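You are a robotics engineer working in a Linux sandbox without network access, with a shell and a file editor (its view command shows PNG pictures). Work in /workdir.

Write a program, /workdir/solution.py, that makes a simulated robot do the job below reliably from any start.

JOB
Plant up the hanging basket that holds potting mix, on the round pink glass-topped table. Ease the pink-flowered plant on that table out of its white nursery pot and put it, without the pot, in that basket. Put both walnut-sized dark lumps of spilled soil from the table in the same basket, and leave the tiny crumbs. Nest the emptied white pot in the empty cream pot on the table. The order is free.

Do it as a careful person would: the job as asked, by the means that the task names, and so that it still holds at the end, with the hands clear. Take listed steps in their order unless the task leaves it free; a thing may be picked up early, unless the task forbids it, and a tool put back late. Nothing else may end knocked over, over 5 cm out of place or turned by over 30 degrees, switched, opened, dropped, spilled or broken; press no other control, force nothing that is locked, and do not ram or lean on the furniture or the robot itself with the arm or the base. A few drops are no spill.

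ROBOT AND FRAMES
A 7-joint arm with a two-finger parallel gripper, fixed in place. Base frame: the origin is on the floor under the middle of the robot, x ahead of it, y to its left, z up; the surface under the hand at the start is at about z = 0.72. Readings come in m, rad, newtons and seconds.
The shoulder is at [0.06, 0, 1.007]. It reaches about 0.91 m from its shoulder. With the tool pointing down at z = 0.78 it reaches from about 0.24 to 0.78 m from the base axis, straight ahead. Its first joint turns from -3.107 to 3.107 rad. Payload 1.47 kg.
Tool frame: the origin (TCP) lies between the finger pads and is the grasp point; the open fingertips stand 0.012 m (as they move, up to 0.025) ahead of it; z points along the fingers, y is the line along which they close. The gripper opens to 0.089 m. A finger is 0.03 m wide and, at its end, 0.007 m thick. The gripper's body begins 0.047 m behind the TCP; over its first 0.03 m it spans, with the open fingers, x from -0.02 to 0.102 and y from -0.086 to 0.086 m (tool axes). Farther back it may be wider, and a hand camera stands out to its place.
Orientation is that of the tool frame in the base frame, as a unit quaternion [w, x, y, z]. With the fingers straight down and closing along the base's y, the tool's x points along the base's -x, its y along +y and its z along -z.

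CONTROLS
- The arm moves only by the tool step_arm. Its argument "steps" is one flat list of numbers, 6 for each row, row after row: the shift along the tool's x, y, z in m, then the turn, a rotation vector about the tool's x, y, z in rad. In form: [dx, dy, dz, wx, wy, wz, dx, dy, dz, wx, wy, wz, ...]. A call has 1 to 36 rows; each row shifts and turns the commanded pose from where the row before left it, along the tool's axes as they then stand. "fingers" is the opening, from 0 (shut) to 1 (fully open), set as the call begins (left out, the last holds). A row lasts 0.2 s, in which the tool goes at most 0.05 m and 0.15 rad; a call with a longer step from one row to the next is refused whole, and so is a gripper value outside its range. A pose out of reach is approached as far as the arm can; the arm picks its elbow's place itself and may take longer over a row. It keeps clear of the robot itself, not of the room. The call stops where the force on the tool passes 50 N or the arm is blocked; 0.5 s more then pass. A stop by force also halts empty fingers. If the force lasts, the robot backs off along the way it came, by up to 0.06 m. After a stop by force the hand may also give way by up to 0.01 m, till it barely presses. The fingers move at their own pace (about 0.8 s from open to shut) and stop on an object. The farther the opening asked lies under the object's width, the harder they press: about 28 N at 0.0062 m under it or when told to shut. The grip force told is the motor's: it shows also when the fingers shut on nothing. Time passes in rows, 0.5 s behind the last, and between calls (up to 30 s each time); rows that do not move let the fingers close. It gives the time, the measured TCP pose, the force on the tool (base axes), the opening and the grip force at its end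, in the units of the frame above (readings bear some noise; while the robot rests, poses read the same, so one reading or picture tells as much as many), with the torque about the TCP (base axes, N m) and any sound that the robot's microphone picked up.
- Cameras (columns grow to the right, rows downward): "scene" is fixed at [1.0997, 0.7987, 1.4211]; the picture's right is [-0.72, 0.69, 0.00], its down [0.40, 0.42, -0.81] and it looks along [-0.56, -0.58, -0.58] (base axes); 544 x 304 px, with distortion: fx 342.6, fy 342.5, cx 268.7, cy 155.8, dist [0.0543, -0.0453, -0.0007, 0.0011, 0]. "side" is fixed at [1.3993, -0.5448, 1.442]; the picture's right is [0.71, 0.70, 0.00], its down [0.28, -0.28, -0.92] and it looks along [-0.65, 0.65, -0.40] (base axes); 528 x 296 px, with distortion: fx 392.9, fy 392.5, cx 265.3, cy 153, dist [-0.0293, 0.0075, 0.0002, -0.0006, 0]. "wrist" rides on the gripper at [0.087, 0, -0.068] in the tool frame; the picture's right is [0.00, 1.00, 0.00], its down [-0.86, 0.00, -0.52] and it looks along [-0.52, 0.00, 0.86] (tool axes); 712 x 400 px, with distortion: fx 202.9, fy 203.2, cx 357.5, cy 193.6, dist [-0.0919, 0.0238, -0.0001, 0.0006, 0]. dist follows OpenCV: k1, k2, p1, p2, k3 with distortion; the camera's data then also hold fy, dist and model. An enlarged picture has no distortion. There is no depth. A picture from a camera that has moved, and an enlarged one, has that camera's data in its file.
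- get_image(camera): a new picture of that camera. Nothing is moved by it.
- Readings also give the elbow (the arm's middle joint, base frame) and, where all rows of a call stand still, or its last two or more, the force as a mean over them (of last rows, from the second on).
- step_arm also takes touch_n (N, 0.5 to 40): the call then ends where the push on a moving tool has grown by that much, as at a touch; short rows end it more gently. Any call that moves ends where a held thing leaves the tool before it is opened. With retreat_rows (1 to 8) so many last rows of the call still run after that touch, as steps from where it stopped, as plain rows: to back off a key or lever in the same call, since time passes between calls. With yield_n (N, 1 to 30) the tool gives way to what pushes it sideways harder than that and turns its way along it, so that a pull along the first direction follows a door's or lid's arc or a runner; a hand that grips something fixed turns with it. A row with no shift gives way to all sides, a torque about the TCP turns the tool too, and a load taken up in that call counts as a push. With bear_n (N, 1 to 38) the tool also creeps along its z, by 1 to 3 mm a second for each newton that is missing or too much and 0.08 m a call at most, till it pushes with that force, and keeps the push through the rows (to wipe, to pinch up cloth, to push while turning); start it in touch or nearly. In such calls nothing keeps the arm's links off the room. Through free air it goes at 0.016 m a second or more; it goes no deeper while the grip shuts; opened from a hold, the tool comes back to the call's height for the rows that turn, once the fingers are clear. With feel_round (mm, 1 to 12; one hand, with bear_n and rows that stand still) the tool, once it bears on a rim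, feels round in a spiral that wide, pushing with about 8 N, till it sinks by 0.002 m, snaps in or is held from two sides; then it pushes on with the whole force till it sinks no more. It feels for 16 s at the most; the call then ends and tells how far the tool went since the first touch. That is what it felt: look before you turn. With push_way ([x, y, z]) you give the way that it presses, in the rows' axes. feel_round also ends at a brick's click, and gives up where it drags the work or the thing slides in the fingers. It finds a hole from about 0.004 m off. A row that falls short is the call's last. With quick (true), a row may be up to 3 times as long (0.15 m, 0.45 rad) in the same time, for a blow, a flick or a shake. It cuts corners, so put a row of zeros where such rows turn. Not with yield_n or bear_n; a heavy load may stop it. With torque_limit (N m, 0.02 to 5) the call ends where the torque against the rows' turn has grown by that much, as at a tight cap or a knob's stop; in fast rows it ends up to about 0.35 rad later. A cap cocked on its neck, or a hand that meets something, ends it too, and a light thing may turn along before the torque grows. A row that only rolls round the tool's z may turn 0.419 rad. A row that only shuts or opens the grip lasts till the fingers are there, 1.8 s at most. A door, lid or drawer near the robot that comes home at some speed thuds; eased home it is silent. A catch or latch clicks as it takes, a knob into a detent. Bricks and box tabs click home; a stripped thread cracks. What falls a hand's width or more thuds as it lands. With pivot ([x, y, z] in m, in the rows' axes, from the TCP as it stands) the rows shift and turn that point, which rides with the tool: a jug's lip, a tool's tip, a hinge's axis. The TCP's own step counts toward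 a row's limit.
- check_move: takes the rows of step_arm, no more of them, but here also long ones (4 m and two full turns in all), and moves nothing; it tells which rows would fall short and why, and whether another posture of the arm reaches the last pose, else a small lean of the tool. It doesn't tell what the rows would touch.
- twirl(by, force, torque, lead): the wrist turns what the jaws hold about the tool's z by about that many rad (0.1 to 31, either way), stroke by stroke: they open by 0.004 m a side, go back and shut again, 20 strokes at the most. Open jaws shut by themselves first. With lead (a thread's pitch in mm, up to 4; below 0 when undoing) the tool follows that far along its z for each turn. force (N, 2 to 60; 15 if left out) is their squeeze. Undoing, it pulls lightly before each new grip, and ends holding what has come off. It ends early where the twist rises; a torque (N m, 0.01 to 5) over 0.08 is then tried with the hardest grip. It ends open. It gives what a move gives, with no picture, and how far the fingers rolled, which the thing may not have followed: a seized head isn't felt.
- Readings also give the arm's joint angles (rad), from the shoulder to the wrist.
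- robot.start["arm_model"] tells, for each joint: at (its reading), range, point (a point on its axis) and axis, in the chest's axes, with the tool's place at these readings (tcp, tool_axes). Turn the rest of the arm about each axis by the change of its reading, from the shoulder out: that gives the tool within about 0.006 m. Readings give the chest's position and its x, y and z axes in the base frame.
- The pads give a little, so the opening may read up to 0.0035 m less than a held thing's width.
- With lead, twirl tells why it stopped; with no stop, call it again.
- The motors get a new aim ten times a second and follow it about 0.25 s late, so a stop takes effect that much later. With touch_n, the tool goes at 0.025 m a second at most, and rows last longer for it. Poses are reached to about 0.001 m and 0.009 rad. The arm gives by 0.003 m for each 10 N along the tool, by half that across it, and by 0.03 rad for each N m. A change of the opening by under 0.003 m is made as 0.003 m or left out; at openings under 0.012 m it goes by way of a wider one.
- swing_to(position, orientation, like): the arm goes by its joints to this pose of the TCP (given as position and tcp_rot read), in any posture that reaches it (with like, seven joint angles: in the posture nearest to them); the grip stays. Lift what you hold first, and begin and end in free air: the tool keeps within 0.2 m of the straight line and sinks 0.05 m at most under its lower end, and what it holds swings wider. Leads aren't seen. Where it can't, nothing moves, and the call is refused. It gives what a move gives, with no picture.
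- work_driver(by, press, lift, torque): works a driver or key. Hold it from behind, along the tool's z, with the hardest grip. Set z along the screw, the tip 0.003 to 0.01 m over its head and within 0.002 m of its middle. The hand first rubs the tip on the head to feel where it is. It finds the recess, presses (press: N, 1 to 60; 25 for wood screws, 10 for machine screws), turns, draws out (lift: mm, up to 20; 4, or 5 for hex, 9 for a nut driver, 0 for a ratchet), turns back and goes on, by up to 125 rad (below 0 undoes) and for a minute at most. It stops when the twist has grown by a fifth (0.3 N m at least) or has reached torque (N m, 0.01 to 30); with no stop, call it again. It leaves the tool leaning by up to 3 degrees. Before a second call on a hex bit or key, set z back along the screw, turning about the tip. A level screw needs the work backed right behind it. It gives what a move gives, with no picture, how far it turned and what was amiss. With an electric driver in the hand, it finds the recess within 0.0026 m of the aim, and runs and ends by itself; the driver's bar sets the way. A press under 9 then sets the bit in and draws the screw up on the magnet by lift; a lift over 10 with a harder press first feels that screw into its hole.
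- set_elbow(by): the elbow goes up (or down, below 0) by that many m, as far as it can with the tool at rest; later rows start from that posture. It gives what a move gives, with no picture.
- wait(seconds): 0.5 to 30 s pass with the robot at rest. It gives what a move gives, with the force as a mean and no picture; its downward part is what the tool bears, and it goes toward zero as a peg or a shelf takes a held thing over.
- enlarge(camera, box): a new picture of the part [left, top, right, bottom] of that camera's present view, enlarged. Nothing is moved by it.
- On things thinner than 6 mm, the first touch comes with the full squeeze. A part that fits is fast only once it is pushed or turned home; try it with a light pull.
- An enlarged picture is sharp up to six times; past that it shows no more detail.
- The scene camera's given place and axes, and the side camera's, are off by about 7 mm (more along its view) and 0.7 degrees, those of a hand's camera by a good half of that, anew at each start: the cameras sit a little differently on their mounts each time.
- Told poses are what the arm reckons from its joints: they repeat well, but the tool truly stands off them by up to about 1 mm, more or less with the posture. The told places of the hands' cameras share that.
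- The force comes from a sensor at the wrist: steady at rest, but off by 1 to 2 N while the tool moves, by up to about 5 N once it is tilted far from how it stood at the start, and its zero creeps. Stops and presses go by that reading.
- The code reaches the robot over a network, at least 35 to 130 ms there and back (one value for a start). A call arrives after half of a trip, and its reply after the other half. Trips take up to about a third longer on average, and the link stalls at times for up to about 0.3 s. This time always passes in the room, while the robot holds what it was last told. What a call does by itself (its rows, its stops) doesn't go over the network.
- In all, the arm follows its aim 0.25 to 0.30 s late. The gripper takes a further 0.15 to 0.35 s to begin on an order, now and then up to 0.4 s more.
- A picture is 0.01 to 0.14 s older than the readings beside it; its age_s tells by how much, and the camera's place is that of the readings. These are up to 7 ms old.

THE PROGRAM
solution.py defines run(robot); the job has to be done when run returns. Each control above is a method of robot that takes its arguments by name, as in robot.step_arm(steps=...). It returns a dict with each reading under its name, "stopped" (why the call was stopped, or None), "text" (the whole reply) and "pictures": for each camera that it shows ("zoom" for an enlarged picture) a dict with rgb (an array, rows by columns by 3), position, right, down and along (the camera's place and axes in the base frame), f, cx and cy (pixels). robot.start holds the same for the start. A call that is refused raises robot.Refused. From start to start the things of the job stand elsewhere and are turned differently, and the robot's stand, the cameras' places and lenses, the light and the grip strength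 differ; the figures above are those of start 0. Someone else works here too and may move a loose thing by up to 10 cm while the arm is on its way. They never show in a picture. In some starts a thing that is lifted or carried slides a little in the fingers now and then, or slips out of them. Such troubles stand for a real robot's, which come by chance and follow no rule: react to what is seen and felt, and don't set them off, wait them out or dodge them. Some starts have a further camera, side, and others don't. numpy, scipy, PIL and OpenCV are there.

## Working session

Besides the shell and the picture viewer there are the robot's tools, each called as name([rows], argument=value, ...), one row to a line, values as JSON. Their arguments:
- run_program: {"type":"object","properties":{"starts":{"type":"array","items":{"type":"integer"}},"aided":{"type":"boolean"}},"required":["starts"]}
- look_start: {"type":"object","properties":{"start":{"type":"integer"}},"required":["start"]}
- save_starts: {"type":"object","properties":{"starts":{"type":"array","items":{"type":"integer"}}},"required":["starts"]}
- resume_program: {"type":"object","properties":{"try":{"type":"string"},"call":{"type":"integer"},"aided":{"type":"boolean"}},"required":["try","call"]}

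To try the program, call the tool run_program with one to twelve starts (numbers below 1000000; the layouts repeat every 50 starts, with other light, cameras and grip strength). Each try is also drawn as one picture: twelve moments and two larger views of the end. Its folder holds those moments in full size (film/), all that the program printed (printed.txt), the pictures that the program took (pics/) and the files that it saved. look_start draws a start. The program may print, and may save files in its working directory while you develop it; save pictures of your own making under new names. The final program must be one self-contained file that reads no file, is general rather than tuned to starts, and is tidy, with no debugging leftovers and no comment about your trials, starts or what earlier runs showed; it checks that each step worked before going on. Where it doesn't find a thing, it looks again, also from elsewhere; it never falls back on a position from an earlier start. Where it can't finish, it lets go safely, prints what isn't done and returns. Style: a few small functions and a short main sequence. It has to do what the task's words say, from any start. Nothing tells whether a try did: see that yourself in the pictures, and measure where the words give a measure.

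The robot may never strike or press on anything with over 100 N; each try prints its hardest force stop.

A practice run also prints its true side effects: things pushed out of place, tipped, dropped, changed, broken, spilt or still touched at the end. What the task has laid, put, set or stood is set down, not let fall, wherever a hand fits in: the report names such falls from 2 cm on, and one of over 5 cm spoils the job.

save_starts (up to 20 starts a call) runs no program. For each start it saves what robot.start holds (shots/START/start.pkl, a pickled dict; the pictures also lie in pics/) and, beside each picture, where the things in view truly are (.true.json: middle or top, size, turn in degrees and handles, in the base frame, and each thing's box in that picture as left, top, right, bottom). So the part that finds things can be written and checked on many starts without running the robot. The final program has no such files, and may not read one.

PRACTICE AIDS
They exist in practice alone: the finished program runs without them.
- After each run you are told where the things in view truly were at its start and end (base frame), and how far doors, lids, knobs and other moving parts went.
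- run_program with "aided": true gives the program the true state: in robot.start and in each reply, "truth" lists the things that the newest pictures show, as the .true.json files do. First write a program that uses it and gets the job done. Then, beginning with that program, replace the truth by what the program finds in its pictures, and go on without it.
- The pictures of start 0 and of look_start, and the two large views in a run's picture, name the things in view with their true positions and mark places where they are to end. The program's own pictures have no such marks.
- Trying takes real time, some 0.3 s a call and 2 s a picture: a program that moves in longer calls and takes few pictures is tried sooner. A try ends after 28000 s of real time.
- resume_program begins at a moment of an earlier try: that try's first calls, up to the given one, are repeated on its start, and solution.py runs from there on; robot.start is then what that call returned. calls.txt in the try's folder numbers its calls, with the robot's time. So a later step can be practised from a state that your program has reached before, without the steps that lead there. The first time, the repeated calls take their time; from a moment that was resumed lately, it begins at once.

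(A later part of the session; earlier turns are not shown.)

```bash
cd /workdir/src; cat b_view.py; cat e_params.py; cat d_debug.py; cat b.sh sum.sh f.sh 2>/dev/null; ls /workdir
```

```text
# ---------------------------------------------------------------- pictures

def solid(*circles):
    """Points on circles (radius, height) about a thing's axis; their hull is its shape."""
    return np.array([radius * heading(angle) + height * UP
                     for radius, height in circles for angle in range(0, 360, 12)])


POT = solid((POT_FOOT, 0), (POT_RIM, POT_HEIGHT))
BALL = solid((BALL_FOOT + 0.002, 0.001), (BALL_TOP, BALL_HEIGHT - 0.002))
LEAVES = solid((0.11, 0.135), (0.115, 0.18), (0.07, 0.235))
BASKET = solid((0.11, 0), (0.165, 0.08), (BASKET_RIM, BASKET_HEIGHT))


def placed(shape, foot, axes=np.eye(3)):
    return foot + shape @ axes.T


def ramp(values, middle, softness):
    return np.clip((values - middle) / softness, -1, 1)


def hand_parts(width):
    """Corner points, in the tool frame, of the parts of the hand that its camera sees."""
    y, tip = width / 2, 0.027 - 0.012 * (width / OPEN) ** 2
    boxes = [((y - 0.003, y + 0.013), (-0.03, tip)), ((y - 0.008, y + 0.034), (-0.07, tip - 0.038)),
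             ((0, 0.08), (-0.08, -0.042))]
    return [np.array([(x, side * y, z) for x in (-0.02, 0.019) for y in ys for z in zs])
            for ys, zs in boxes for side in (1, -1)]


class View:
    """A picture with its camera. Its colours are kept as brightness, redness and yellowness."""

    def __init__(self, picture):
        self.origin = np.array(picture["position"])
        self.axes = np.array([picture["right"], picture["down"], picture["along"]])
        self.focal = np.array([picture["f"], picture.get("fy", picture["f"])])
        self.centre = np.array([picture["cx"], picture["cy"]])
        self.distortion = np.array(picture.get("dist", np.zeros(5)))
        self.size = picture["rgb"].shape[:2]
        r, g, b = np.log(cv2.GaussianBlur(picture["rgb"].astype(np.float32), (0, 0), 1.2) + 8).transpose(2, 0, 1)
        self.colours = np.array([(r + g + b) / 3, r - g, g - b])
        self.pink = (r - g > 0.35) & (g - b < -0.08)

    def pixels(self, points):
        local = (points - self.origin) @ self.axes.T
        xy = local[..., :2] / np.maximum(local[..., 2:], 0.002)
        r2 = np.minimum((xy ** 2).sum(axis=-1, keepdims=True), ((self.centre / self.focal) ** 2).sum())
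        k1, k2 = self.distortion[:2]
        return np.clip(self.centre + self.focal * xy * (1 + k1 * r2 + k2 * r2 ** 2), -9000, 9000)

    def sample(self, image, points):
        return cv2.remap(image.astype(np.float32), self.pixels(points).astype(np.float32), None, cv2.INTER_LINEAR)

    def outline(self, points):
        """The window of the picture that the hull of the points lies in, and its mask there."""
        hull = cv2.convexHull(np.round(16 * self.pixels(points)).astype(np.int32))[:, 0]
        low = np.clip(hull.min(axis=0) // 16, 0, np.array(self.size[::-1]) - 1)
        high = np.clip(hull.max(axis=0) // 16 + 2, low + 1, self.size[::-1])
        mask = cv2.fillConvexPoly(np.zeros((high - low)[::-1], np.uint8), hull - 16 * low, 1, shift=4)
        return (slice(low[1], high[1]), slice(low[0], high[0])), mask.astype(bool)

    def region(self, hulls):
        covered = np.zeros(self.size, bool)
        for window, mask in map(self.outline, hulls):
            covered[window] |= mask
        return covered

    def classify(self, table, hand):
        """Maps of how much each pixel speaks for (1) or against (-1) pots, soil, leaves and basket."""
        camera = np.array([[self.focal[0], 0, self.centre[0]], [0, self.focal[1], self.centre[1]], [0, 0, 1]])
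        grid = np.indices(self.size)[::-1].reshape(2, -1).T.astype(float)
        xy = cv2.undistortPoints(grid[:, None], camera, self.distortion)[:, 0]
        rays = (np.c_[xy, np.ones(len(xy))] @ self.axes).reshape(*self.size, 3)
        ground = self.origin + rays * (TABLE - self.origin[2]) / np.minimum(rays[..., 2:], -1e-3)
        reach = np.linalg.norm(ground - table, axis=2)
        free = ~self.region(hand)
        bright, red, yellow = self.colours
        grey = free & (reach < GLASS) & (np.abs(red - 0.06) < 0.15) & (np.abs(yellow) < 0.1)
        grey = grey if grey.sum() > 200 else free
        glass = grey & (np.abs(bright - np.percentile(bright[grey], 35)) < 0.25)
        bright, red, yellow = self.colours - np.median(self.colours[:, glass], axis=1)[:, None, None]
        green = (red < -0.12) & (yellow > 0.12)
        flowers = self.pink & (np.abs(reach - TABLE_RIM) > 0.03)
        plain = free & (cv2.dilate((green | flowers).astype(np.uint8), np.ones((3, 3))) == 0)
        pale = np.maximum(ramp(bright, 0.5, 0.2), np.minimum(ramp(bright, 0.1, 0.1), ramp(yellow, 0.1, 0.03)))
        floor = (reach > TABLE_RIM) & (yellow < 0.08) & (pale > 0)
        dull = (cv2.morphologyEx(bright, cv2.MORPH_OPEN, np.ones((9, 9))) < 0.55)
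        self.maps = {
            "pot": np.where(self.pink, -1, pale) * (plain & ~floor),
            "clod": np.where(dull, ramp(yellow, 0.04, 0.025), -1) * (plain & (reach < TABLE_RIM + 0.02)),
            "ball": np.where(dull, np.minimum(ramp(yellow, 0.06, 0.03), ramp(red, 0, 0.03)), -1) * (plain & (bright > -0.5)),
            "leaves": np.where(green | flowers & (reach < GLASS), 1, -0.4) * free,
            "basket": np.where(bright < -0.3, 0, np.minimum(ramp(yellow, 0.1, 0.05), ramp(red, 0.06, 0.04))) * plain}
        return self


class Evidence:
    """What some views say about one kind of thing, with other known things blanked out."""

    def __init__(self, views, kind, others=()):
        self.layers = [(view, view.maps[kind] * ~view.region(others)) for view in views]

    def votes(self, points):
        """The votes inside the outline of the points, and how many pixels that outline holds."""
        total, area = 0.0, 1
        for view, image in self.layers:
            window, mask = view.outline(points)
            total, area = total + image[window][mask].sum(), area + mask.sum()
        return total, area

    def score(self, points):
        return self.votes(points)[0]

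    def share(self, points):
        return np.divide(*self.votes(points))


def climb(score, guesses, steps):
    """From the best of the guesses, step uphill with ever shorter steps."""
    best = np.array(max(guesses, key=score), float)
    value, steps = score(best), np.diag(steps)
    moves = [a + b for a in (*steps, *-steps) for b in (0 * a, *steps, *-steps) if a @ b == 0]
    for scale in 0.5 ** np.arange(5):
        for _ in range(20):
            top, move = max(((score(best + scale * move), move) for move in moves), key=lambda pair: pair[0])
            if top <= value:
                break
            value, best = top, best + scale * move
    return best


def places_around(middle, radius, step):
    span = np.arange(-int(radius / step), int(radius / step) + 1) * step
    return [(middle[0] + x, middle[1] + y) for x in span for y in span if np.hypot(x, y) <= radius]


def flat_grid(middle, radius, step, z):
    span = np.arange(-radius, radius, step)
    x, y = np.meshgrid(middle[0] + span, middle[1] + span)
    return np.dstack([x, y, np.full_like(x, z)])


def ring_mean(image, inner, outer, step):
    """At each cell of a flat grid, the mean of the image over a ring round it."""
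    span = np.arange(-int(outer / step), int(outer / step) + 1) * step
    distance = np.hypot(*np.meshgrid(span, span))
    ring = (inner <= distance) & (distance < outer)
    return cv2.filter2D(image, -1, ring / ring.sum())


def find_table(views):
    """The middle of the pink ring, and the share of the ring that was seen."""
    grid = flat_grid((0, 0), 1.2, 0.004, TABLE)
    pink = sum(view.sample(view.pink, grid) for view in views) / len(views)
    fit = sum(sign * ring_mean(pink, TABLE_RIM + a, TABLE_RIM + b, 0.004)
              for sign, a, b in ((1, -0.012, 0.012), (-0.5, -0.04, -0.02), (-0.5, 0.02, 0.04)))
    return grid[np.unravel_index(fit.argmax(), fit.shape)], fit.max()


def find_upright(evidence, shape, middle, radius, z=TABLE):
    """The foot of the best fitting upright thing near the middle, and how well it fills its outline."""
    def points(place):
        return placed(shape, at_height(place, z))

    place = climb(lambda place: evidence.score(points(place)), places_around(middle, radius, 0.02), (0.008, 0.008))
    return at_height(place, z), evidence.share(points(place))


def find_clods(evidence, table):
    """The places of walnut-sized brown patches with bare glass round them, the clearest first."""
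    grid = flat_grid(table, TABLE_RIM + 0.04, 0.002, TABLE + 0.015)
    layers = [view.sample(image, grid) for view, image in evidence.layers]
    say = np.maximum(sum(np.abs(layer) for layer in layers), 1)
    brown = sum(layers) / say
    inside = ring_mean(brown, 0, 0.015, 0.002)
    around = ring_mean(brown, 0.03, 0.04, 0.002)
    fit = np.where((inside > 0.45) & (around < -0.15), inside - around, 0)
    fit[np.linalg.norm(grid[..., :2] - table[:2], axis=2) > TABLE_RIM] = 0
    clods = []
    while fit.max() > 1:
        peak = grid[np.unravel_index(fit.argmax(), fit.shape)]
        distance = np.linalg.norm(grid - peak, axis=2)
        clods.append(grid[(distance < 0.027) & (brown > 0)].mean(axis=0))
        fit[distance < 0.032] = 0
    return clods


def clod_spread(view, clod):
    """The second moments of a lump's outline, from an enlarged view from above."""
    grid = flat_grid(clod, 0.05, 0.0007, clod[2])
    distance, yellow = np.linalg.norm(grid - clod, axis=2), view.sample(view.colours[2], grid)
    edge = (np.median(yellow[distance < 0.012]) + np.median(yellow[np.abs(distance - 0.04) < 0.005])) / 2
    brown = cv2.morphologyEx(((yellow > edge) & (distance < 0.033)).astype(np.uint8), cv2.MORPH_OPEN, np.ones((4, 4)))
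    if brown.sum() < 200:
        raise Setback("the lump is no longer there")
    filled = cv2.fillConvexPoly(brown, cv2.convexHull(cv2.findNonZero(brown)), 1)
    return np.cov(grid[filled > 0][:, :2].T)


def find_lying(evidence, shape, tilt, middle, radius, azimuths=range(0, 360, 30)):
    """Foot and axes of the best fitting thing that lies tipped on the edge of its foot."""
    edge, height = np.hypot(*shape[0, :2]), shape[-1, 2]

    def pose(x, y, azimuth):
        axes = leaning(azimuth, tilt)
        return at_height((x, y) - height / 2 * axes[:2, 2], TABLE + edge * np.sin(np.radians(tilt))), axes

    def score(values):
        return evidence.score(placed(shape, *pose(*values)))

    places = places_around(middle, radius, 0.025)
    fits = [climb(score, [(*place, azimuth) for place in places], (0.008, 0.008, 8)) for azimuth in azimuths]
    foot, axes = pose(*max(fits, key=score))
    return foot, axes, evidence.share(placed(shape, foot, axes))


def find_branch(evidence, foot, axes):
    """The angle of the trailing branch round the lying plant, from the top towards its left."""
    def fullness(angle):
        side = turn(UP, -angle) @ [-0.1, 0, 0]
        return evidence.share(placed(side + solid((0.018, 0.06), (0.018, 0.095)), foot, axes))

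    angles = np.arange(-120, 121, 5)
    shares = np.convolve([fullness(angle) for angle in angles], np.ones(5) / 5, "same")
    return angles[shares.argmax()]
LYING, NESTED = 69, 0.036
def params(n):
    n = n or 0
    return dict(DIP=13, GH=0.064, OFF=0.075, HAND=35,
                POUR=((0.116, 0.04, 80), (0.11, 0.05, 95), (0.095, 0.052, 106), (0.07, 0.05, 106), (0.04, 0.042, 106), (0.03, 0.024, 103), (0.018, 0.009, 100), (-0.025, 0.007, 99), (-0.04, 0.03, 97)),
                EXIT=((0.04, 0.005, 24), (0.08, 0.025, 29), (0.1, 0.07, 37), (0.13, 0.13, 45), (0.16, 0.25, 50)))
CHEAT = False
STAND = (0.247, 214.8)


LOG = open('log.txt', 'w')
np.set_printoptions(precision=3, suppress=True, linewidth=200)
def log(*a): print(*a, file=LOG, flush=True)
SHORT = {'pink calibrachoa plant': 'pl', 'pink calibrachoa nursery pot': 'pot', 'spare nursery pot': 'cr', 'planted hanging basket': 'bk', 'soil clod': 'cl', 'plant food jar': 'jar', 'plant label': 'lab'}
KEYS = {'stopped', 'text', 'time_s', 'position', 'tcp_rot', 'ft_force', 'wrist_torque', 'grip_width', 'finger_force', 'joint angles', 'elbow', 'chest position', 'chest axes', 'pictures', 'arm_model', 'truth', 'taken'}
class Spy:
    def __init__(s, robot):
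        s.robot = robot; s.start = dict(robot.start); s.start.setdefault('arm_model', None); s.last = robot.start; s.Refused = robot.Refused; s.seen = {}; s.n = 0
    def __getattr__(s, name):
        def call(**k):
            r = s.last = getattr(s.robot, name)(**k); s.n += 1; ch = []
            for t in r.get('truth', []):
                if t['name'] in SHORT:
                    key = SHORT[t['name']] + ('%d' % (t['size'][0] * 1000) if t['name'] == 'soil clod' else '')
                    v = np.r_[t['centre'], t['tilt'] / 1000, t['yaw'] / 3000]
                    if key not in s.seen or np.abs(v - s.seen[key]).max() > 0.0025:
                        s.seen[key] = v; ch.append('%s(%d %d %d t%d y%d)' % (key, *np.round(v[:3] * 1000), t['tilt'], t['yaw']))
            sh = [t for t in r.get('truth', []) if t['name'] == 'pink calibrachoa shoots']
            bent = sorted(int(t['now']) for t in sh if abs(t['now']) > 11)
            if bent: ch.append('sh%s' % bent)
            ch += ['%s=%s' % (k, str(r[k])[:60]) for k in r if k not in KEYS and not k.startswith('joints allow') and 'times' not in k and k != 'mean force' and not k.startswith('stopped')]
            if 'position' in r:
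                log(s.n, '(%d %d %d)' % tuple(np.round(np.array(r['position']) * 1000)), 'F%.0f,%.0f,%.0f' % tuple(r['ft_force']), 'w%.1f/%.0f' % (r['grip_width'] * 1000, r['finger_force']), 'j %.1f %.1f %.1f' % tuple(np.array(r['joint angles'])[[0, 2, 6]]), (r['stopped'] or '')[8:44], *[r[k] for k in r if 'sound' in k], *ch)
            elif ch: log(s.n, name, *ch)
            return r
        return call
import pickle, sys, builtins
TRUE = {}
def true_ball(T):
    pl = [t for t in T if t['name'] == 'pink calibrachoa plant']; sh = [t for t in T if t['name'] == 'pink calibrachoa shoots']
    if not pl or len(sh) < 4: return None
    c = np.array(pl[0]['centre']); ax = [np.array(t['axis']) for t in sh]
    A = unit(max((np.cross(x, y) for x in ax for y in ax), key=np.linalg.norm)); A *= np.sign(A @ (np.array(sh[0]['pivot']) - c))
    t = min(sh, key=lambda t: (np.array(t['centre']) - c) @ A); d = np.array(t['pivot']) - c
    e = unit(np.cross(t['axis'], A)); br = turn(A, 20) @ (e * np.sign(e @ d)); top = unit(UP - A * A[2] + 1e-9)
    return c, A, np.degrees(np.arctan2(br @ np.cross(top, A), br @ top))
def mm(v): return '(%s)' % ' '.join('%.0f' % (x * 1000) for x in v)
def instrument():
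    view = Job.view
    def view2(job):
        v = view(job); r = job.robot.last; job.count = getattr(job, 'count', 0) + 1; T = r.get('truth', [])
        for n in {t['name'] for t in T}: TRUE[n] = [t for t in T if t['name'] == n]
        if true_ball(T): TRUE['ball'] = true_ball(T)
        who = sys._getframe(1).f_code.co_name
        if who == 'look': who = getattr(sys._getframe(1).f_locals['see'], '__name__', 'x').strip('<>')
        pickle.dump(dict(tag=who, pic=r['pictures']['wrist'], truth=T, p=job.arm.p, R=job.arm.R, width=job.arm.width, table=job.table, basket=job.basket, pots=dict(job.pots), plant=job.plant), open('snap%02d_%s.pkl' % (job.count, who), 'wb'))
        return v
    Job.view = view2
    def err(name, p): return mm(min((p[:2] - t['centre'][:2] for t in TRUE[name]), key=np.linalg.norm)) if name in TRUE else mm(p)
    POTS = dict(white='pink calibrachoa nursery pot', cream='spare nursery pot')
    shares = []
    for fn in ('find_upright', 'find_lying', 'find_table'):
        def wrap(f):
            def g(*a, **k):
                r = f(*a, **k); shares.append('%.2f' % r[-1]); return r
            return g
        globals()[fn] = wrap(globals()[fn])
    def told(name, text):
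        f = getattr(Job, name)
        def g(job, *a, **k):
            r = f(job, *a, **k)
            try: t = text(job, *a)
            except Exception as e: t = ''
            log('SEE', name[4:], 'ok' if r else 'NO', t, *shares); shares.clear(); return r
        g.__name__ = name; setattr(Job, name, g)
    told('see_table', lambda j, v: 'T' + mm(j.table[:2]) + ' B' + err('planted hanging basket', j.basket) + ' ahead %.0f' % j.ahead)
    told('see_pot', lambda j, v, n, *a: n + err(POTS[n], j.pots[n]))
    told('see_clods', lambda j, v: ' '.join(err('soil clod', c) for c in j.clods))
    def ball(j, v):
        f, ax = j.plant
        if 'ball' not in TRUE: return mm(f) + ' az %.0f branch %.0f' % (azimuth_of(ax[:, 2]), j.branch)
        c, A, b = TRUE['ball']; t = mm(f + 0.0525 * ax[:, 2] - c) + ' daz %.0f tilt %.0f branch %.0f/%.0f' % (wrapped(azimuth_of(ax[:, 2]) - azimuth_of(A)), np.degrees(np.arccos(A[2])), j.branch, b)
        if CHEAT: j.branch = b
        return t
    told('see_ball', ball); told('see_planted', lambda j, v: '')
    for fn in PHASES:
        def wrap(f, fn=fn):
            def g(*a, **k):
                log('PHASE', fn); return f(*a, **k)
            g.__name__ = fn; return g
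        if fn in globals(): globals()[fn] = wrap(globals()[fn])
    cw = clod_spread
    def cw2(v, c):
        S = cw(v, c); e, V = np.linalg.eigh(S); t = min(TRUE.get('soil clod', [dict(centre=c, yaw=0, size=[0], tilt=0)]), key=lambda t: apart(t['centre'], c))
        pickle.dump(dict(zoom=SPY.last['pictures']['zoom'], clod=c, truth=t), open('zoom%03d.pkl' % SPY.n, 'wb'))
        log('SEE cl%.0f %.0fx%.0f a%.0f' % (t['size'][0] * 1000, *(4000 * np.sqrt(e)), wrapped(2 * (azimuth_of(V[:, 1]) - t['yaw'] - 12)) / 2)); return S
    globals()['clod_spread'] = cw2
    grip = Arm.grip
    def grip2(arm, w):
        grip(arm, w); who = sys._getframe(1).f_code.co_name
        if who in ('grasp_clod', 'grasp_ball') and (arm.squeeze > 0.7 or SPY.last['stopped']): log('SEE g%.1f:%.1f/%.0f%s' % (w * 1000, arm.width * 1000, arm.squeeze, 'L' if SPY.last['stopped'] else ''))
    Arm.grip = grip2
PHASES = ('grasp_clod', 'carry_clod', 'grasp_potted', 'pour', 'stand_pot', 'right_pot', 'pinch_pot', 'grasp_ball', 'bed_in', 'stand_clear', 'roll_plant')
def print(*a, **k):
    if k: return builtins.print(*a, **k)
    log('PRINT', *a)
def run(robot):
    global NO
    NO = STARTS.get((round(robot.start['position'][0], 3), round(robot.start['position'][1], 3)))
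    globals().update(params(NO)); log('START', NO, list(robot.start['pictures'])); instrument()
    global SPY; SPY = Spy(robot)
    try: globals().get('probe', main)(SPY)
    except Exception as e:
        import traceback; log('EXC', traceback.format_exc()[-700:]); builtins.print('EXC', repr(e)[:90])
    if 'ball' in TRUE: log('END tilt %.0f' % np.degrees(np.arccos(TRUE['ball'][1][2])), np.round(TRUE['ball'][1], 2))
STARTS= {(0.338, 0.413): 0, (0.377, 0.272): 1, (0.359, -0.105): 2, (0.373, 0.01): 3, (0.213, 0.411): 4, (0.387, 0.055): 5, (0.391, -0.043): 6, (0.364, 0.018): 7, (0.366, 0.139): 8, (0.294, 0.126): 9, (0.291, 0.36): 10, (0.336, 0.415): 11, (0.44, 0.185): 12, (0.335, 0.143): 13, (0.417, 0.25): 14, (0.354, -0.101): 15, (0.39, -0.028): 16, (0.38, -0.043): 17, (0.361, 0.152): 18, (0.383, -0.08): 19, (0.397, 0.253): 20, (0.303, 0.103): 21, (0.381, 0.075): 22, (0.313, 0.215): 23, (0.185, 0.307): 24, (0.374, 0.273): 25, (0.394, 0.033): 26, (0.346, 0.406): 27, (0.251, 0.441): 28, (0.388, 0.005): 29, (0.368, 0.31): 30, (0.188, 0.413): 31, (0.352, 0.267): 32, (0.377, 0.105): 33, (0.377, 0.378): 34, (0.383, -0.083): 35, (0.216, 0.423): 36, (0.12, 0.447): 37, (0.384, 0.079): 38, (0.372, 0.121): 39, (0.22, 0.411): 40, (0.474, 0.246): 41, (0.249, 0.333): 42, (0.438, 0.176): 43, (0.344, 0.246): 44, (0.356, 0.398): 45, (0.409, 0.051): 46, (0.383, -0.021): 47, (0.36, 0.155): 48, (0.372, 0.275): 49}
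ST0={'arm_model': {'at': [0.97564, 0.08762, 0.00279, 1.50901, -0.00105, 1.54601, -2.16386], 'range': [[-3.05433, 3.05433], [-2.02458, 2.05949], [-3.05433, 3.05433], [-0.05236, 3.15905], [-3.05433, 3.05433], [-1.65806, 3.10669], [-3.05433, 3.05433]], 'point': [[0.06, 0.0, 0.0], [0.06, 0.0, 0.0], [0.0744, 0.0212, 0.2919], [0.1036, 0.0646, 0.2873], [0.2959, 0.3503, 0.3559], [0.2959, 0.3503, 0.3559], [0.3383, 0.4132, 0.2589]], 'axis': [[0.0, 0.0, 1.0], [-0.8281, 0.5606, 0.0], [0.049, 0.0724, 0.9962], [-0.8296, 0.5583, 0.0002], [0.5582, 0.8293, -0.0258], [-0.8296, 0.5583, -0.0008], [0.0002, -0.0012, -1.0]], 'slides': [False, False, False, False, False, False, False], 'tcp': [0.3383, 0.413, 0.1091], 'tool_axes': [[-1.0, -0.0006, -0.0002], [-0.0006, 1.0, -0.0012], [0.0002, -0.0012, -1.0]]}, 'chest position': [-0.0001, -0.0, 1.0069], 'position': [0.3382, 0.4131, 1.116], 'tcp_rot': [0.0, -0.001, 1.0, -0.001]}

_K = Kinematics
def Kinematics(start): return _K(start if start['time_s'] == 0 else ST0)
b.sh
ball.py
com.py
cs.py
cw.py
cw2.py
e1.py
e10.py
e11.py
e12.py
e13.py
e14.py
e15.py
e16.py
e17.py
e18.py
e19.py
e2.py
e20.py
e21.py
e22.py
e23.py
e24.py
e25.py
e26.py
e27.py
e28.py
e29.py
e3.py
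e30.py
e31.py
e32.py
e33.py
e34.py
e35.py
e36.py
e37.py
e38.py
e39.py
e4.py
e40.py
e41.py
e42.py
e5.py
e6.py
e7.py
e8.py
e9.py
f.sh
hmap.py
kin1.py
kin2.py
kin3.py
lay.py
lib.py
mk.sh
ortho.py
pics
pics.py
place.py
pour.py
runs
shots
show.sh
solution.py
src
src_ctx7
src_ctx8
st0.py
st1.py
st2.py
st3.py
st4.py
st5.py
st6.py
st7.py
start0
sum.sh
tools.py
trial.py
trial2.py
v
vt.py
```

```bash
cd /workdir; cat b.sh; echo; cat sum.sh; echo; cat f.sh; echo; cat vt.py; echo; cat tools.py; echo; cat cs.py
```

```text
#!/bin/bash
cd /workdir/src; cat "$@" > ../solution.py; python3 -m pyflakes ../solution.py 2>/dev/null | head; python3 -c "import ast;ast.parse(open('/workdir/solution.py').read())"

#!/bin/bash
# sum.sh RUNPREFIX [pattern] : one block per start
for d in $(ls -dv /workdir/runs/$1_*); do echo -n "${d##*_start}: "; grep -h "^\(${2:-SEE\|PRINT\|EXC\|END}\)" $d/log.txt | sed 's/^SEE //; s/ ok / /; s/^pot //' | cut -c1-150 | paste -sd'|' ; done

f () 
{ 
    grep -v "get_image\|SEE" runs/$1/log.txt | sed -n "/$2/,/$3/p" | sed 's/ in row [0-9]*: the force on the tool cha.\?/ TOUCH/; s/ y-\?[0-9]*)/)/g; s/ j -\?[0-9.]* -\?[0-9.]* -\?[0-9.]*//' | awk '{k=$2$3$4$5$6; if(k!=p||NF>6)print; p=k}' | cut -c1-110 | head -${4:-40}
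}

from tools import *
import time
exec(open('/workdir/src/a_core.py').read()+open('/workdir/src/b_view.py').read())
np.set_printoptions(precision=3,suppress=True,linewidth=200)
def tr(T,n): return [np.array(t['centre']) for t in T if t['name']==n]
def layout(n):
    T=truth(n); P=at_height(tr(T,'pink calibrachoa nursery pot')[0],TABLE); B=at_height(tr(T,'planted hanging basket')[0],TABLE)
    return dict(P=P,B=B,T=P+0.1795*heading(azimuth_of(B-P)-10.7),C=at_height(tr(T,'spare nursery pot')[0],TABLE),clods=tr(T,'soil clod'))
def mk(s,T): return View(s['pic']).classify(T,[placed(h,s['p'],s['R']) for h in hand_parts(s['width'])])
def paint(m): return np.dstack([np.clip(-m,0,1)*160,np.clip(m,0,1)*255,0*m]).astype(np.uint8)
def draw(im,v,pts,c=(255,255,0)):
    h=cv2.convexHull(np.round(v.pixels(pts)*16).astype(np.int32)); cv2.polylines(im,[h],True,c,1,cv2.LINE_AA,4); return im
def layout(n):
    T=truth(n); P=at_height(tr(T,'pink calibrachoa nursery pot')[0],TABLE); B=at_height(tr(T,'planted hanging basket')[0],TABLE)
    return dict(P=P,B=B,T=P+0.1825*heading(azimuth_of(B-P)-14.75),C=at_height(tr(T,'spare nursery pot')[0],TABLE),clods=tr(T,'soil clod'))
def ball_truth(TT):
    c=tr(TT,'pink calibrachoa plant')[0]; sh=[t for t in TT if t['name']=='pink calibrachoa shoots']; ax=[np.array(t['axis']) for t in sh]
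    A=unit(max((np.cross(x,y) for x in ax for y in ax),key=np.linalg.norm)); A*=np.sign(A@(np.array(sh[0]['pivot'])-c))
    t=min(sh,key=lambda t:(np.array(t['centre'])-c)@A); d=np.array(t['pivot'])-c
    e=unit(np.cross(t['axis'],A)); br=turn(A,20)@(e*np.sign(e@d)); top=unit(UP-A*A[2])
    return c-0.0525*A,leaning(azimuth_of(A),np.degrees(np.arccos(A[2]))),np.degrees(np.arctan2(br@np.cross(top,A),br@top)),br

import json,pickle,glob,numpy as np,cv2
from PIL import Image
def truth(s):
    out={}
    for f in sorted(glob.glob(f'/workdir/shots/{s}/pics/*.true.json')):
        for t in json.load(open(f))['things']:
            out[(t['name'],tuple(t['centre']))]=t
    return list(out.values())
def start(s): return pickle.load(open(f'/workdir/shots/{s}/start.pkl','rb'))
def sheet(ims,cols,path,scale=1):
    h=max(i.shape[0] for i in ims); w=max(i.shape[1] for i in ims)
    rows=(len(ims)+cols-1)//cols
    S=np.zeros((rows*h,cols*w,3),np.uint8)
    for k,i in enumerate(ims):
        S[k//cols*h:k//cols*h+i.shape[0],k%cols*w:k%cols*w+i.shape[1]]=i
    if scale!=1: S=cv2.resize(S,None,fx=scale,fy=scale,interpolation=cv2.INTER_CUBIC if scale>1 else cv2.INTER_AREA)
    Image.fromarray(S).save(path)
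def snaps(run,tag='*'):
    return [pickle.load(open(f,'rb')) for f in sorted(glob.glob(f'/workdir/runs/{run}/snap*_{tag}.pkl'))]

from vt import *
import sys
L=layout(0); P,B,C,T=L['P'],L['B'],L['C'],L['T']
def obst():
    rings=[(B,*r) for r in ((0.165,0.192,0.13,0.157),(0.14,0.175,0.09,0.13),(0,0.15,0,0.06))]
    rings+=[(f,0,*r) for f in (P,C) for r in ((0.046,0,0.07),(POT_RIM,0.07,POT_HEIGHT))]
    return rings+[(P,0,*r) for r in ((0.085,0.122,0.25),(0.105,0.135,0.215),(0.125,0.145,0.18))]
O=obst()
def clear_all(W,width):
    balls=hand_balls(width); pts=W[0][:,:,None,:]+np.einsum('bj,nkij->nkbi',balls[:,:3],W[1])
    pts=np.linspace(pts[:,:-1],pts[:,1:],6,axis=1).reshape(len(pts),-1,len(balls),3); gap=np.full(len(pts),9.)
    for m,i,o,lo,hi in O:
        r=np.linalg.norm(pts[...,:2]-m[:2],axis=-1); z=pts[...,2]-TABLE
        a=np.maximum(i-r if i else -1,r-o); b=np.maximum(lo-z,z-hi)
        d=np.hypot(np.maximum(a,0),np.maximum(b,0))+np.minimum(np.maximum(a,b),0)
        gap=np.minimum(gap,(d-balls[:,3]).min(axis=(1,2)))
    return gap
def cands(pitches,sides,backs):
    ps,Rs,tags=[],[],[]
    for az in range(0,360,10):
        for pi in pitches:
            for sd in sides:
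                R=turn(heading(az),sd)@tool(az,pi); z=TABLE+0.003+0.024*np.cos(np.radians(pi))+0.013*np.sin(np.radians(abs(pi)))+0.02*np.sin(np.radians(abs(sd)))
                for b in backs:
                    p=np.array([0,0,z]); q=p-b*R[:,2]; ps.append([p,q,at_height(q,1.0)]); Rs.append([R]*3); tags.append((az,pi,sd,b))
    return np.array(ps),np.array(Rs),tags
sets=dict(old=cands(range(-40,41,8),[0],[0.2]),back=cands(range(-48,49,8),[0],[0.04,0.1,0.2]),side=cands(range(-48,49,8),[-12,0,12],[0.04,0.1,0.2]))
rng=np.random.default_rng(0); orig=[]
for n in range(50):
    if n in (2,15,37): continue
    l=layout(n); orig+=[at_height(c-l['P']+P,0) for c in l['clods']]
moved=[]
while len(moved)<120:
    c=orig[rng.integers(len(orig))]+rng.uniform(0.05,0.1)*heading(rng.uniform(0,360))
    if apart(c,T)<0.285 and apart(c,P)>0.085 and apart(c,C)>0.085 and apart(c,B)>0.2: moved.append(c)
for nm,pts in (('orig',orig),('moved',moved)):
    for k,(ps,Rs,tags) in sets.items():
        if nm=='orig' and k=='side': continue
        best=np.array([clear_all((ps+c,Rs),0.056).max() for c in pts])
        print(nm,k,np.round(np.percentile(best,[0,2,5,10,25,50])*1000),'neg',(best<0).mean())
        if k=='side': print([(round(apart(c,P),2),round(apart(c,B),2),round(apart(c,C),2),round(b*1000)) for c,b in zip(pts,best) if b<0.004])
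```

```bash
cd /workdir; ./sum.sh 090 | sed 's/clods ([^|]*|/c|/g'; ls runs/090_start16 runs/090_start19 | head -80
```

```text
14: white(-2 -0) 0.33 0.20 0.31 0.47 0.14|cream(4 -3) 0.77|table T(544 336) B(1 8) ahead 58|c|cl41 40x45 a-18|g32.3:33.6/2|g29.8:33.2/5|c|cl49 47x51 a-8|PRINT gather_clod: the lump is no longer there|c|cl49 47x51 a-6|PRINT gather_clod: the arm fell short|c|cl49 47x52 a-4|PRINT gather_clod: the arm fell short|c|cl49 47x51 a-4|PRINT gather_clod: the arm fell short|c|cl49 47x51 a-5|PRINT gather_clod: the arm fell short|c|cl49 47x51 a-5|PRINT gather_clod: the arm fell short|c|cl49 47x50 a-4|PRINT gather_clod: the arm fell short|c|cl49 48x51 a-3|PRINT gather_clod: the lump is no longer there|PRINT not done: gather_clod|END tilt 0 [-0. -0.  1.]
15: white(1 -3) 0.44 0.28 0.31 0.46 0.12|cream(1 -3) 0.45|table T(576 304) B(1 2) ahead 55|c|cl41 39x44 a-4|g34.0:35.2/10|g31.5:34.0/8|c|cl49 46x52 a-6|g34.5:36.4/9|clods NO |cream(1 -1) 0.66|cream(2 0) 0.44|cream(2 -1) 0.64|white(2 -1) 0.49 0.09|white(2 -1) 0.49|white(6 -5) 0.56|PRINT unpot: missed the pot|white(2 -4) 0.51 0.03|white(2 -1) 0.37|white(6 -6) 0.44|PRINT unpot: missed the pot|PRINT not done: unpot|END tilt 0 [-0. -0.  1.]
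16: white(-1 -2) 0.38 0.25 0.30 0.46 0.14|cream(3 -4) 0.79|table T(540 336) B(2 4) ahead 55|c|cl41 40x44 a7|g35.0:36.4/2|g32.5:36.1/6|PRINT gather_clod: it slipped out of the fingers|c|cl41 32x41 a-3|g24.8:26.0/2|PRINT gather_clod: missed the lump|c|cl41 31x41 a-6|g24.8:26.0/2|PRINT gather_clod: missed the lump|c|cl41 31x42 a-4|PRINT gather_clod: missed the lump|c|cl41 29x42 a-17|g24.4:26.3/3|c|cl49 47x52 a49|PRINT gather_clod: the lump is no longer there|c|cl49 47x52 a47|PRINT gather_clod: the lump is no longer there|c|cl49 46x54 a50|PRINT gather_clod: the lump is no longer there|c|cl49 47x53 a45|PRINT gather_clod: the lump is no longer there|PRINT not done: gather_clod|END tilt 0 [0. 0. 1.]
17: white(2 -3) 0.38 0.32 0.31 0.46 0.11|cream(0 -2) 0.77|table T(540 268) B(1 2) ahead 55|c|cl41 39x43 a-5|PRINT gather_clod: missed the lump|c|cl49 46x50 a-13|g34.0:38.4/10|c|cl41 39x43 a-9|g34.2:36.0/4|clods NO |cream(1 0) 0.65|white(0 3) 0.44 0.04|white(2 1) 0.43|white(3 -1) 0.42|white(-0 -1) 0.44|cream(-0 1) 0.70|white(1 -2) 0.38|ball (1 -2 1) daz -3 tilt 69 branch 100/32 0.46|g79.8:80.2/2|g76.6:80.2/15|planted  0.89 0.31|END tilt 36 [0.27 0.52 0.81]
18: white(2 -6) 0.37 0.28 0.31 0.46 0.10|cream(1 -5) 0.80|table T(540 268) B(-3 -1) ahead 56|c|cl41 38x42 a-6|g34.0:37.1/6|c|cl49 46x48 a-18|g34.4:37.4/6|clods NO |cream(0 -5) 0.63|white(-0 4) 0.52 0.04|white(-2 4) 0.53|white(-1 -2) 0.45|PRINT unpot: the plant is no longer there|white(-1 2) 0.49 0.08|white(-3 4) 0.50|white(-1 -2) 0.46|white(2 -6) 0.47|cream(-0 -5) 0.67|white(3 -7) 0.34|ball (2 -5 1) daz -3 tilt 69 branch 105/24 0.39|g79.8:81.1/17|PRINT plant_up: it slipped out of the fingers|ball (2 -4 2) daz -2 tilt 71 branch 40/16 0.86 0.37|g79.8:85.4/18|planted  0.87 0.34|END tilt 31 [0.16 0.48 0.86]
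19: white(3 -4) 0.36 0.29 0.31 0.46 0.11|cream(1 -6) 0.80|table T(544 264) B(2 -1) ahead 56|c|cl41 39x43 a-12|g34.4:35.2/3|g31.9:34.4/8|c|cl49 45x52 a-15|g34.4:37.6/12|PRINT gather_clod: it slipped out of the fingers|c|cl49 45x52 a-14|g34.1:38.4/13|clods NO |cream(1 -5) 0.57|white(4 -5) 0.46 0.11|white(-0 4) 0.38|white(1 -0) 0.38|white(1 -4) 0.42|cream(1 -4) 0.59|white(3 -5) 0.31|ball (4 -3 1) daz -0 tilt 69 branch 50/22 0.42|g79.8:85.6/22|PRINT plant_up: it slipped out of the fingers|ball (3 -4 1) daz -2 tilt 69 branch 110/41 0.84 0.60|g79.8:83.2/16|planted  0.90 0.33|END tilt 28 [0.23 0.42 0.88]
runs/090_start16:
calls.txt
film
film.png
log.txt
pics
printed.txt
snap01_see_table.pkl
snap02_see_table.pkl
snap03_see_clods.pkl
snap04_see_clods.pkl
snap05_measure_clod.pkl
snap06_grasp_clod.pkl
snap07_see_clods.pkl
snap08_see_clods.pkl
snap09_measure_clod.pkl
snap10_grasp_clod.pkl
snap11_see_clods.pkl
snap12_see_clods.pkl
snap13_measure_clod.pkl
snap14_grasp_clod.pkl
snap15_see_clods.pkl
snap16_see_clods.pkl
snap17_measure_clod.pkl
snap18_grasp_clod.pkl
snap19_see_clods.pkl
snap20_see_clods.pkl
snap21_measure_clod.pkl
snap22_grasp_clod.pkl
snap23_see_clods.pkl
snap24_see_clods.pkl
snap25_measure_clod.pkl
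snap26_grasp_clod.pkl
snap27_see_clods.pkl
snap28_see_clods.pkl
snap29_measure_clod.pkl
snap30_grasp_clod.pkl
snap31_see_clods.pkl
snap32_see_clods.pkl
snap33_measure_clod.pkl
snap34_grasp_clod.pkl
snap35_see_clods.pkl
snap36_see_clods.pkl
snap37_measure_clod.pkl
snap38_grasp_clod.pkl
solution.py
zoom021.pkl
zoom049.pkl
zoom081.pkl
zoom113.pkl
zoom145.pkl
zoom185.pkl
zoom205.pkl
zoom225.pkl
zoom245.pkl

runs/090_start19:
calls.txt
film
film.png
log.txt
pics
printed.txt
snap01_see_table.pkl
snap02_see_table.pkl
snap03_see_clods.pkl
snap04_see_clods.pkl
snap05_measure_clod.pkl
snap06_grasp_clod.pkl
snap07_see_clods.pkl
snap08_see_clods.pkl
snap09_measure_clod.pkl
snap10_grasp_clod.pkl
snap11_see_clods.pkl
snap12_see_clods.pkl
snap13_measure_clod.pkl
snap14_grasp_clod.pkl
snap15_see_clods.pkl
snap16_see_clods.pkl
snap17_lambda.pkl
```

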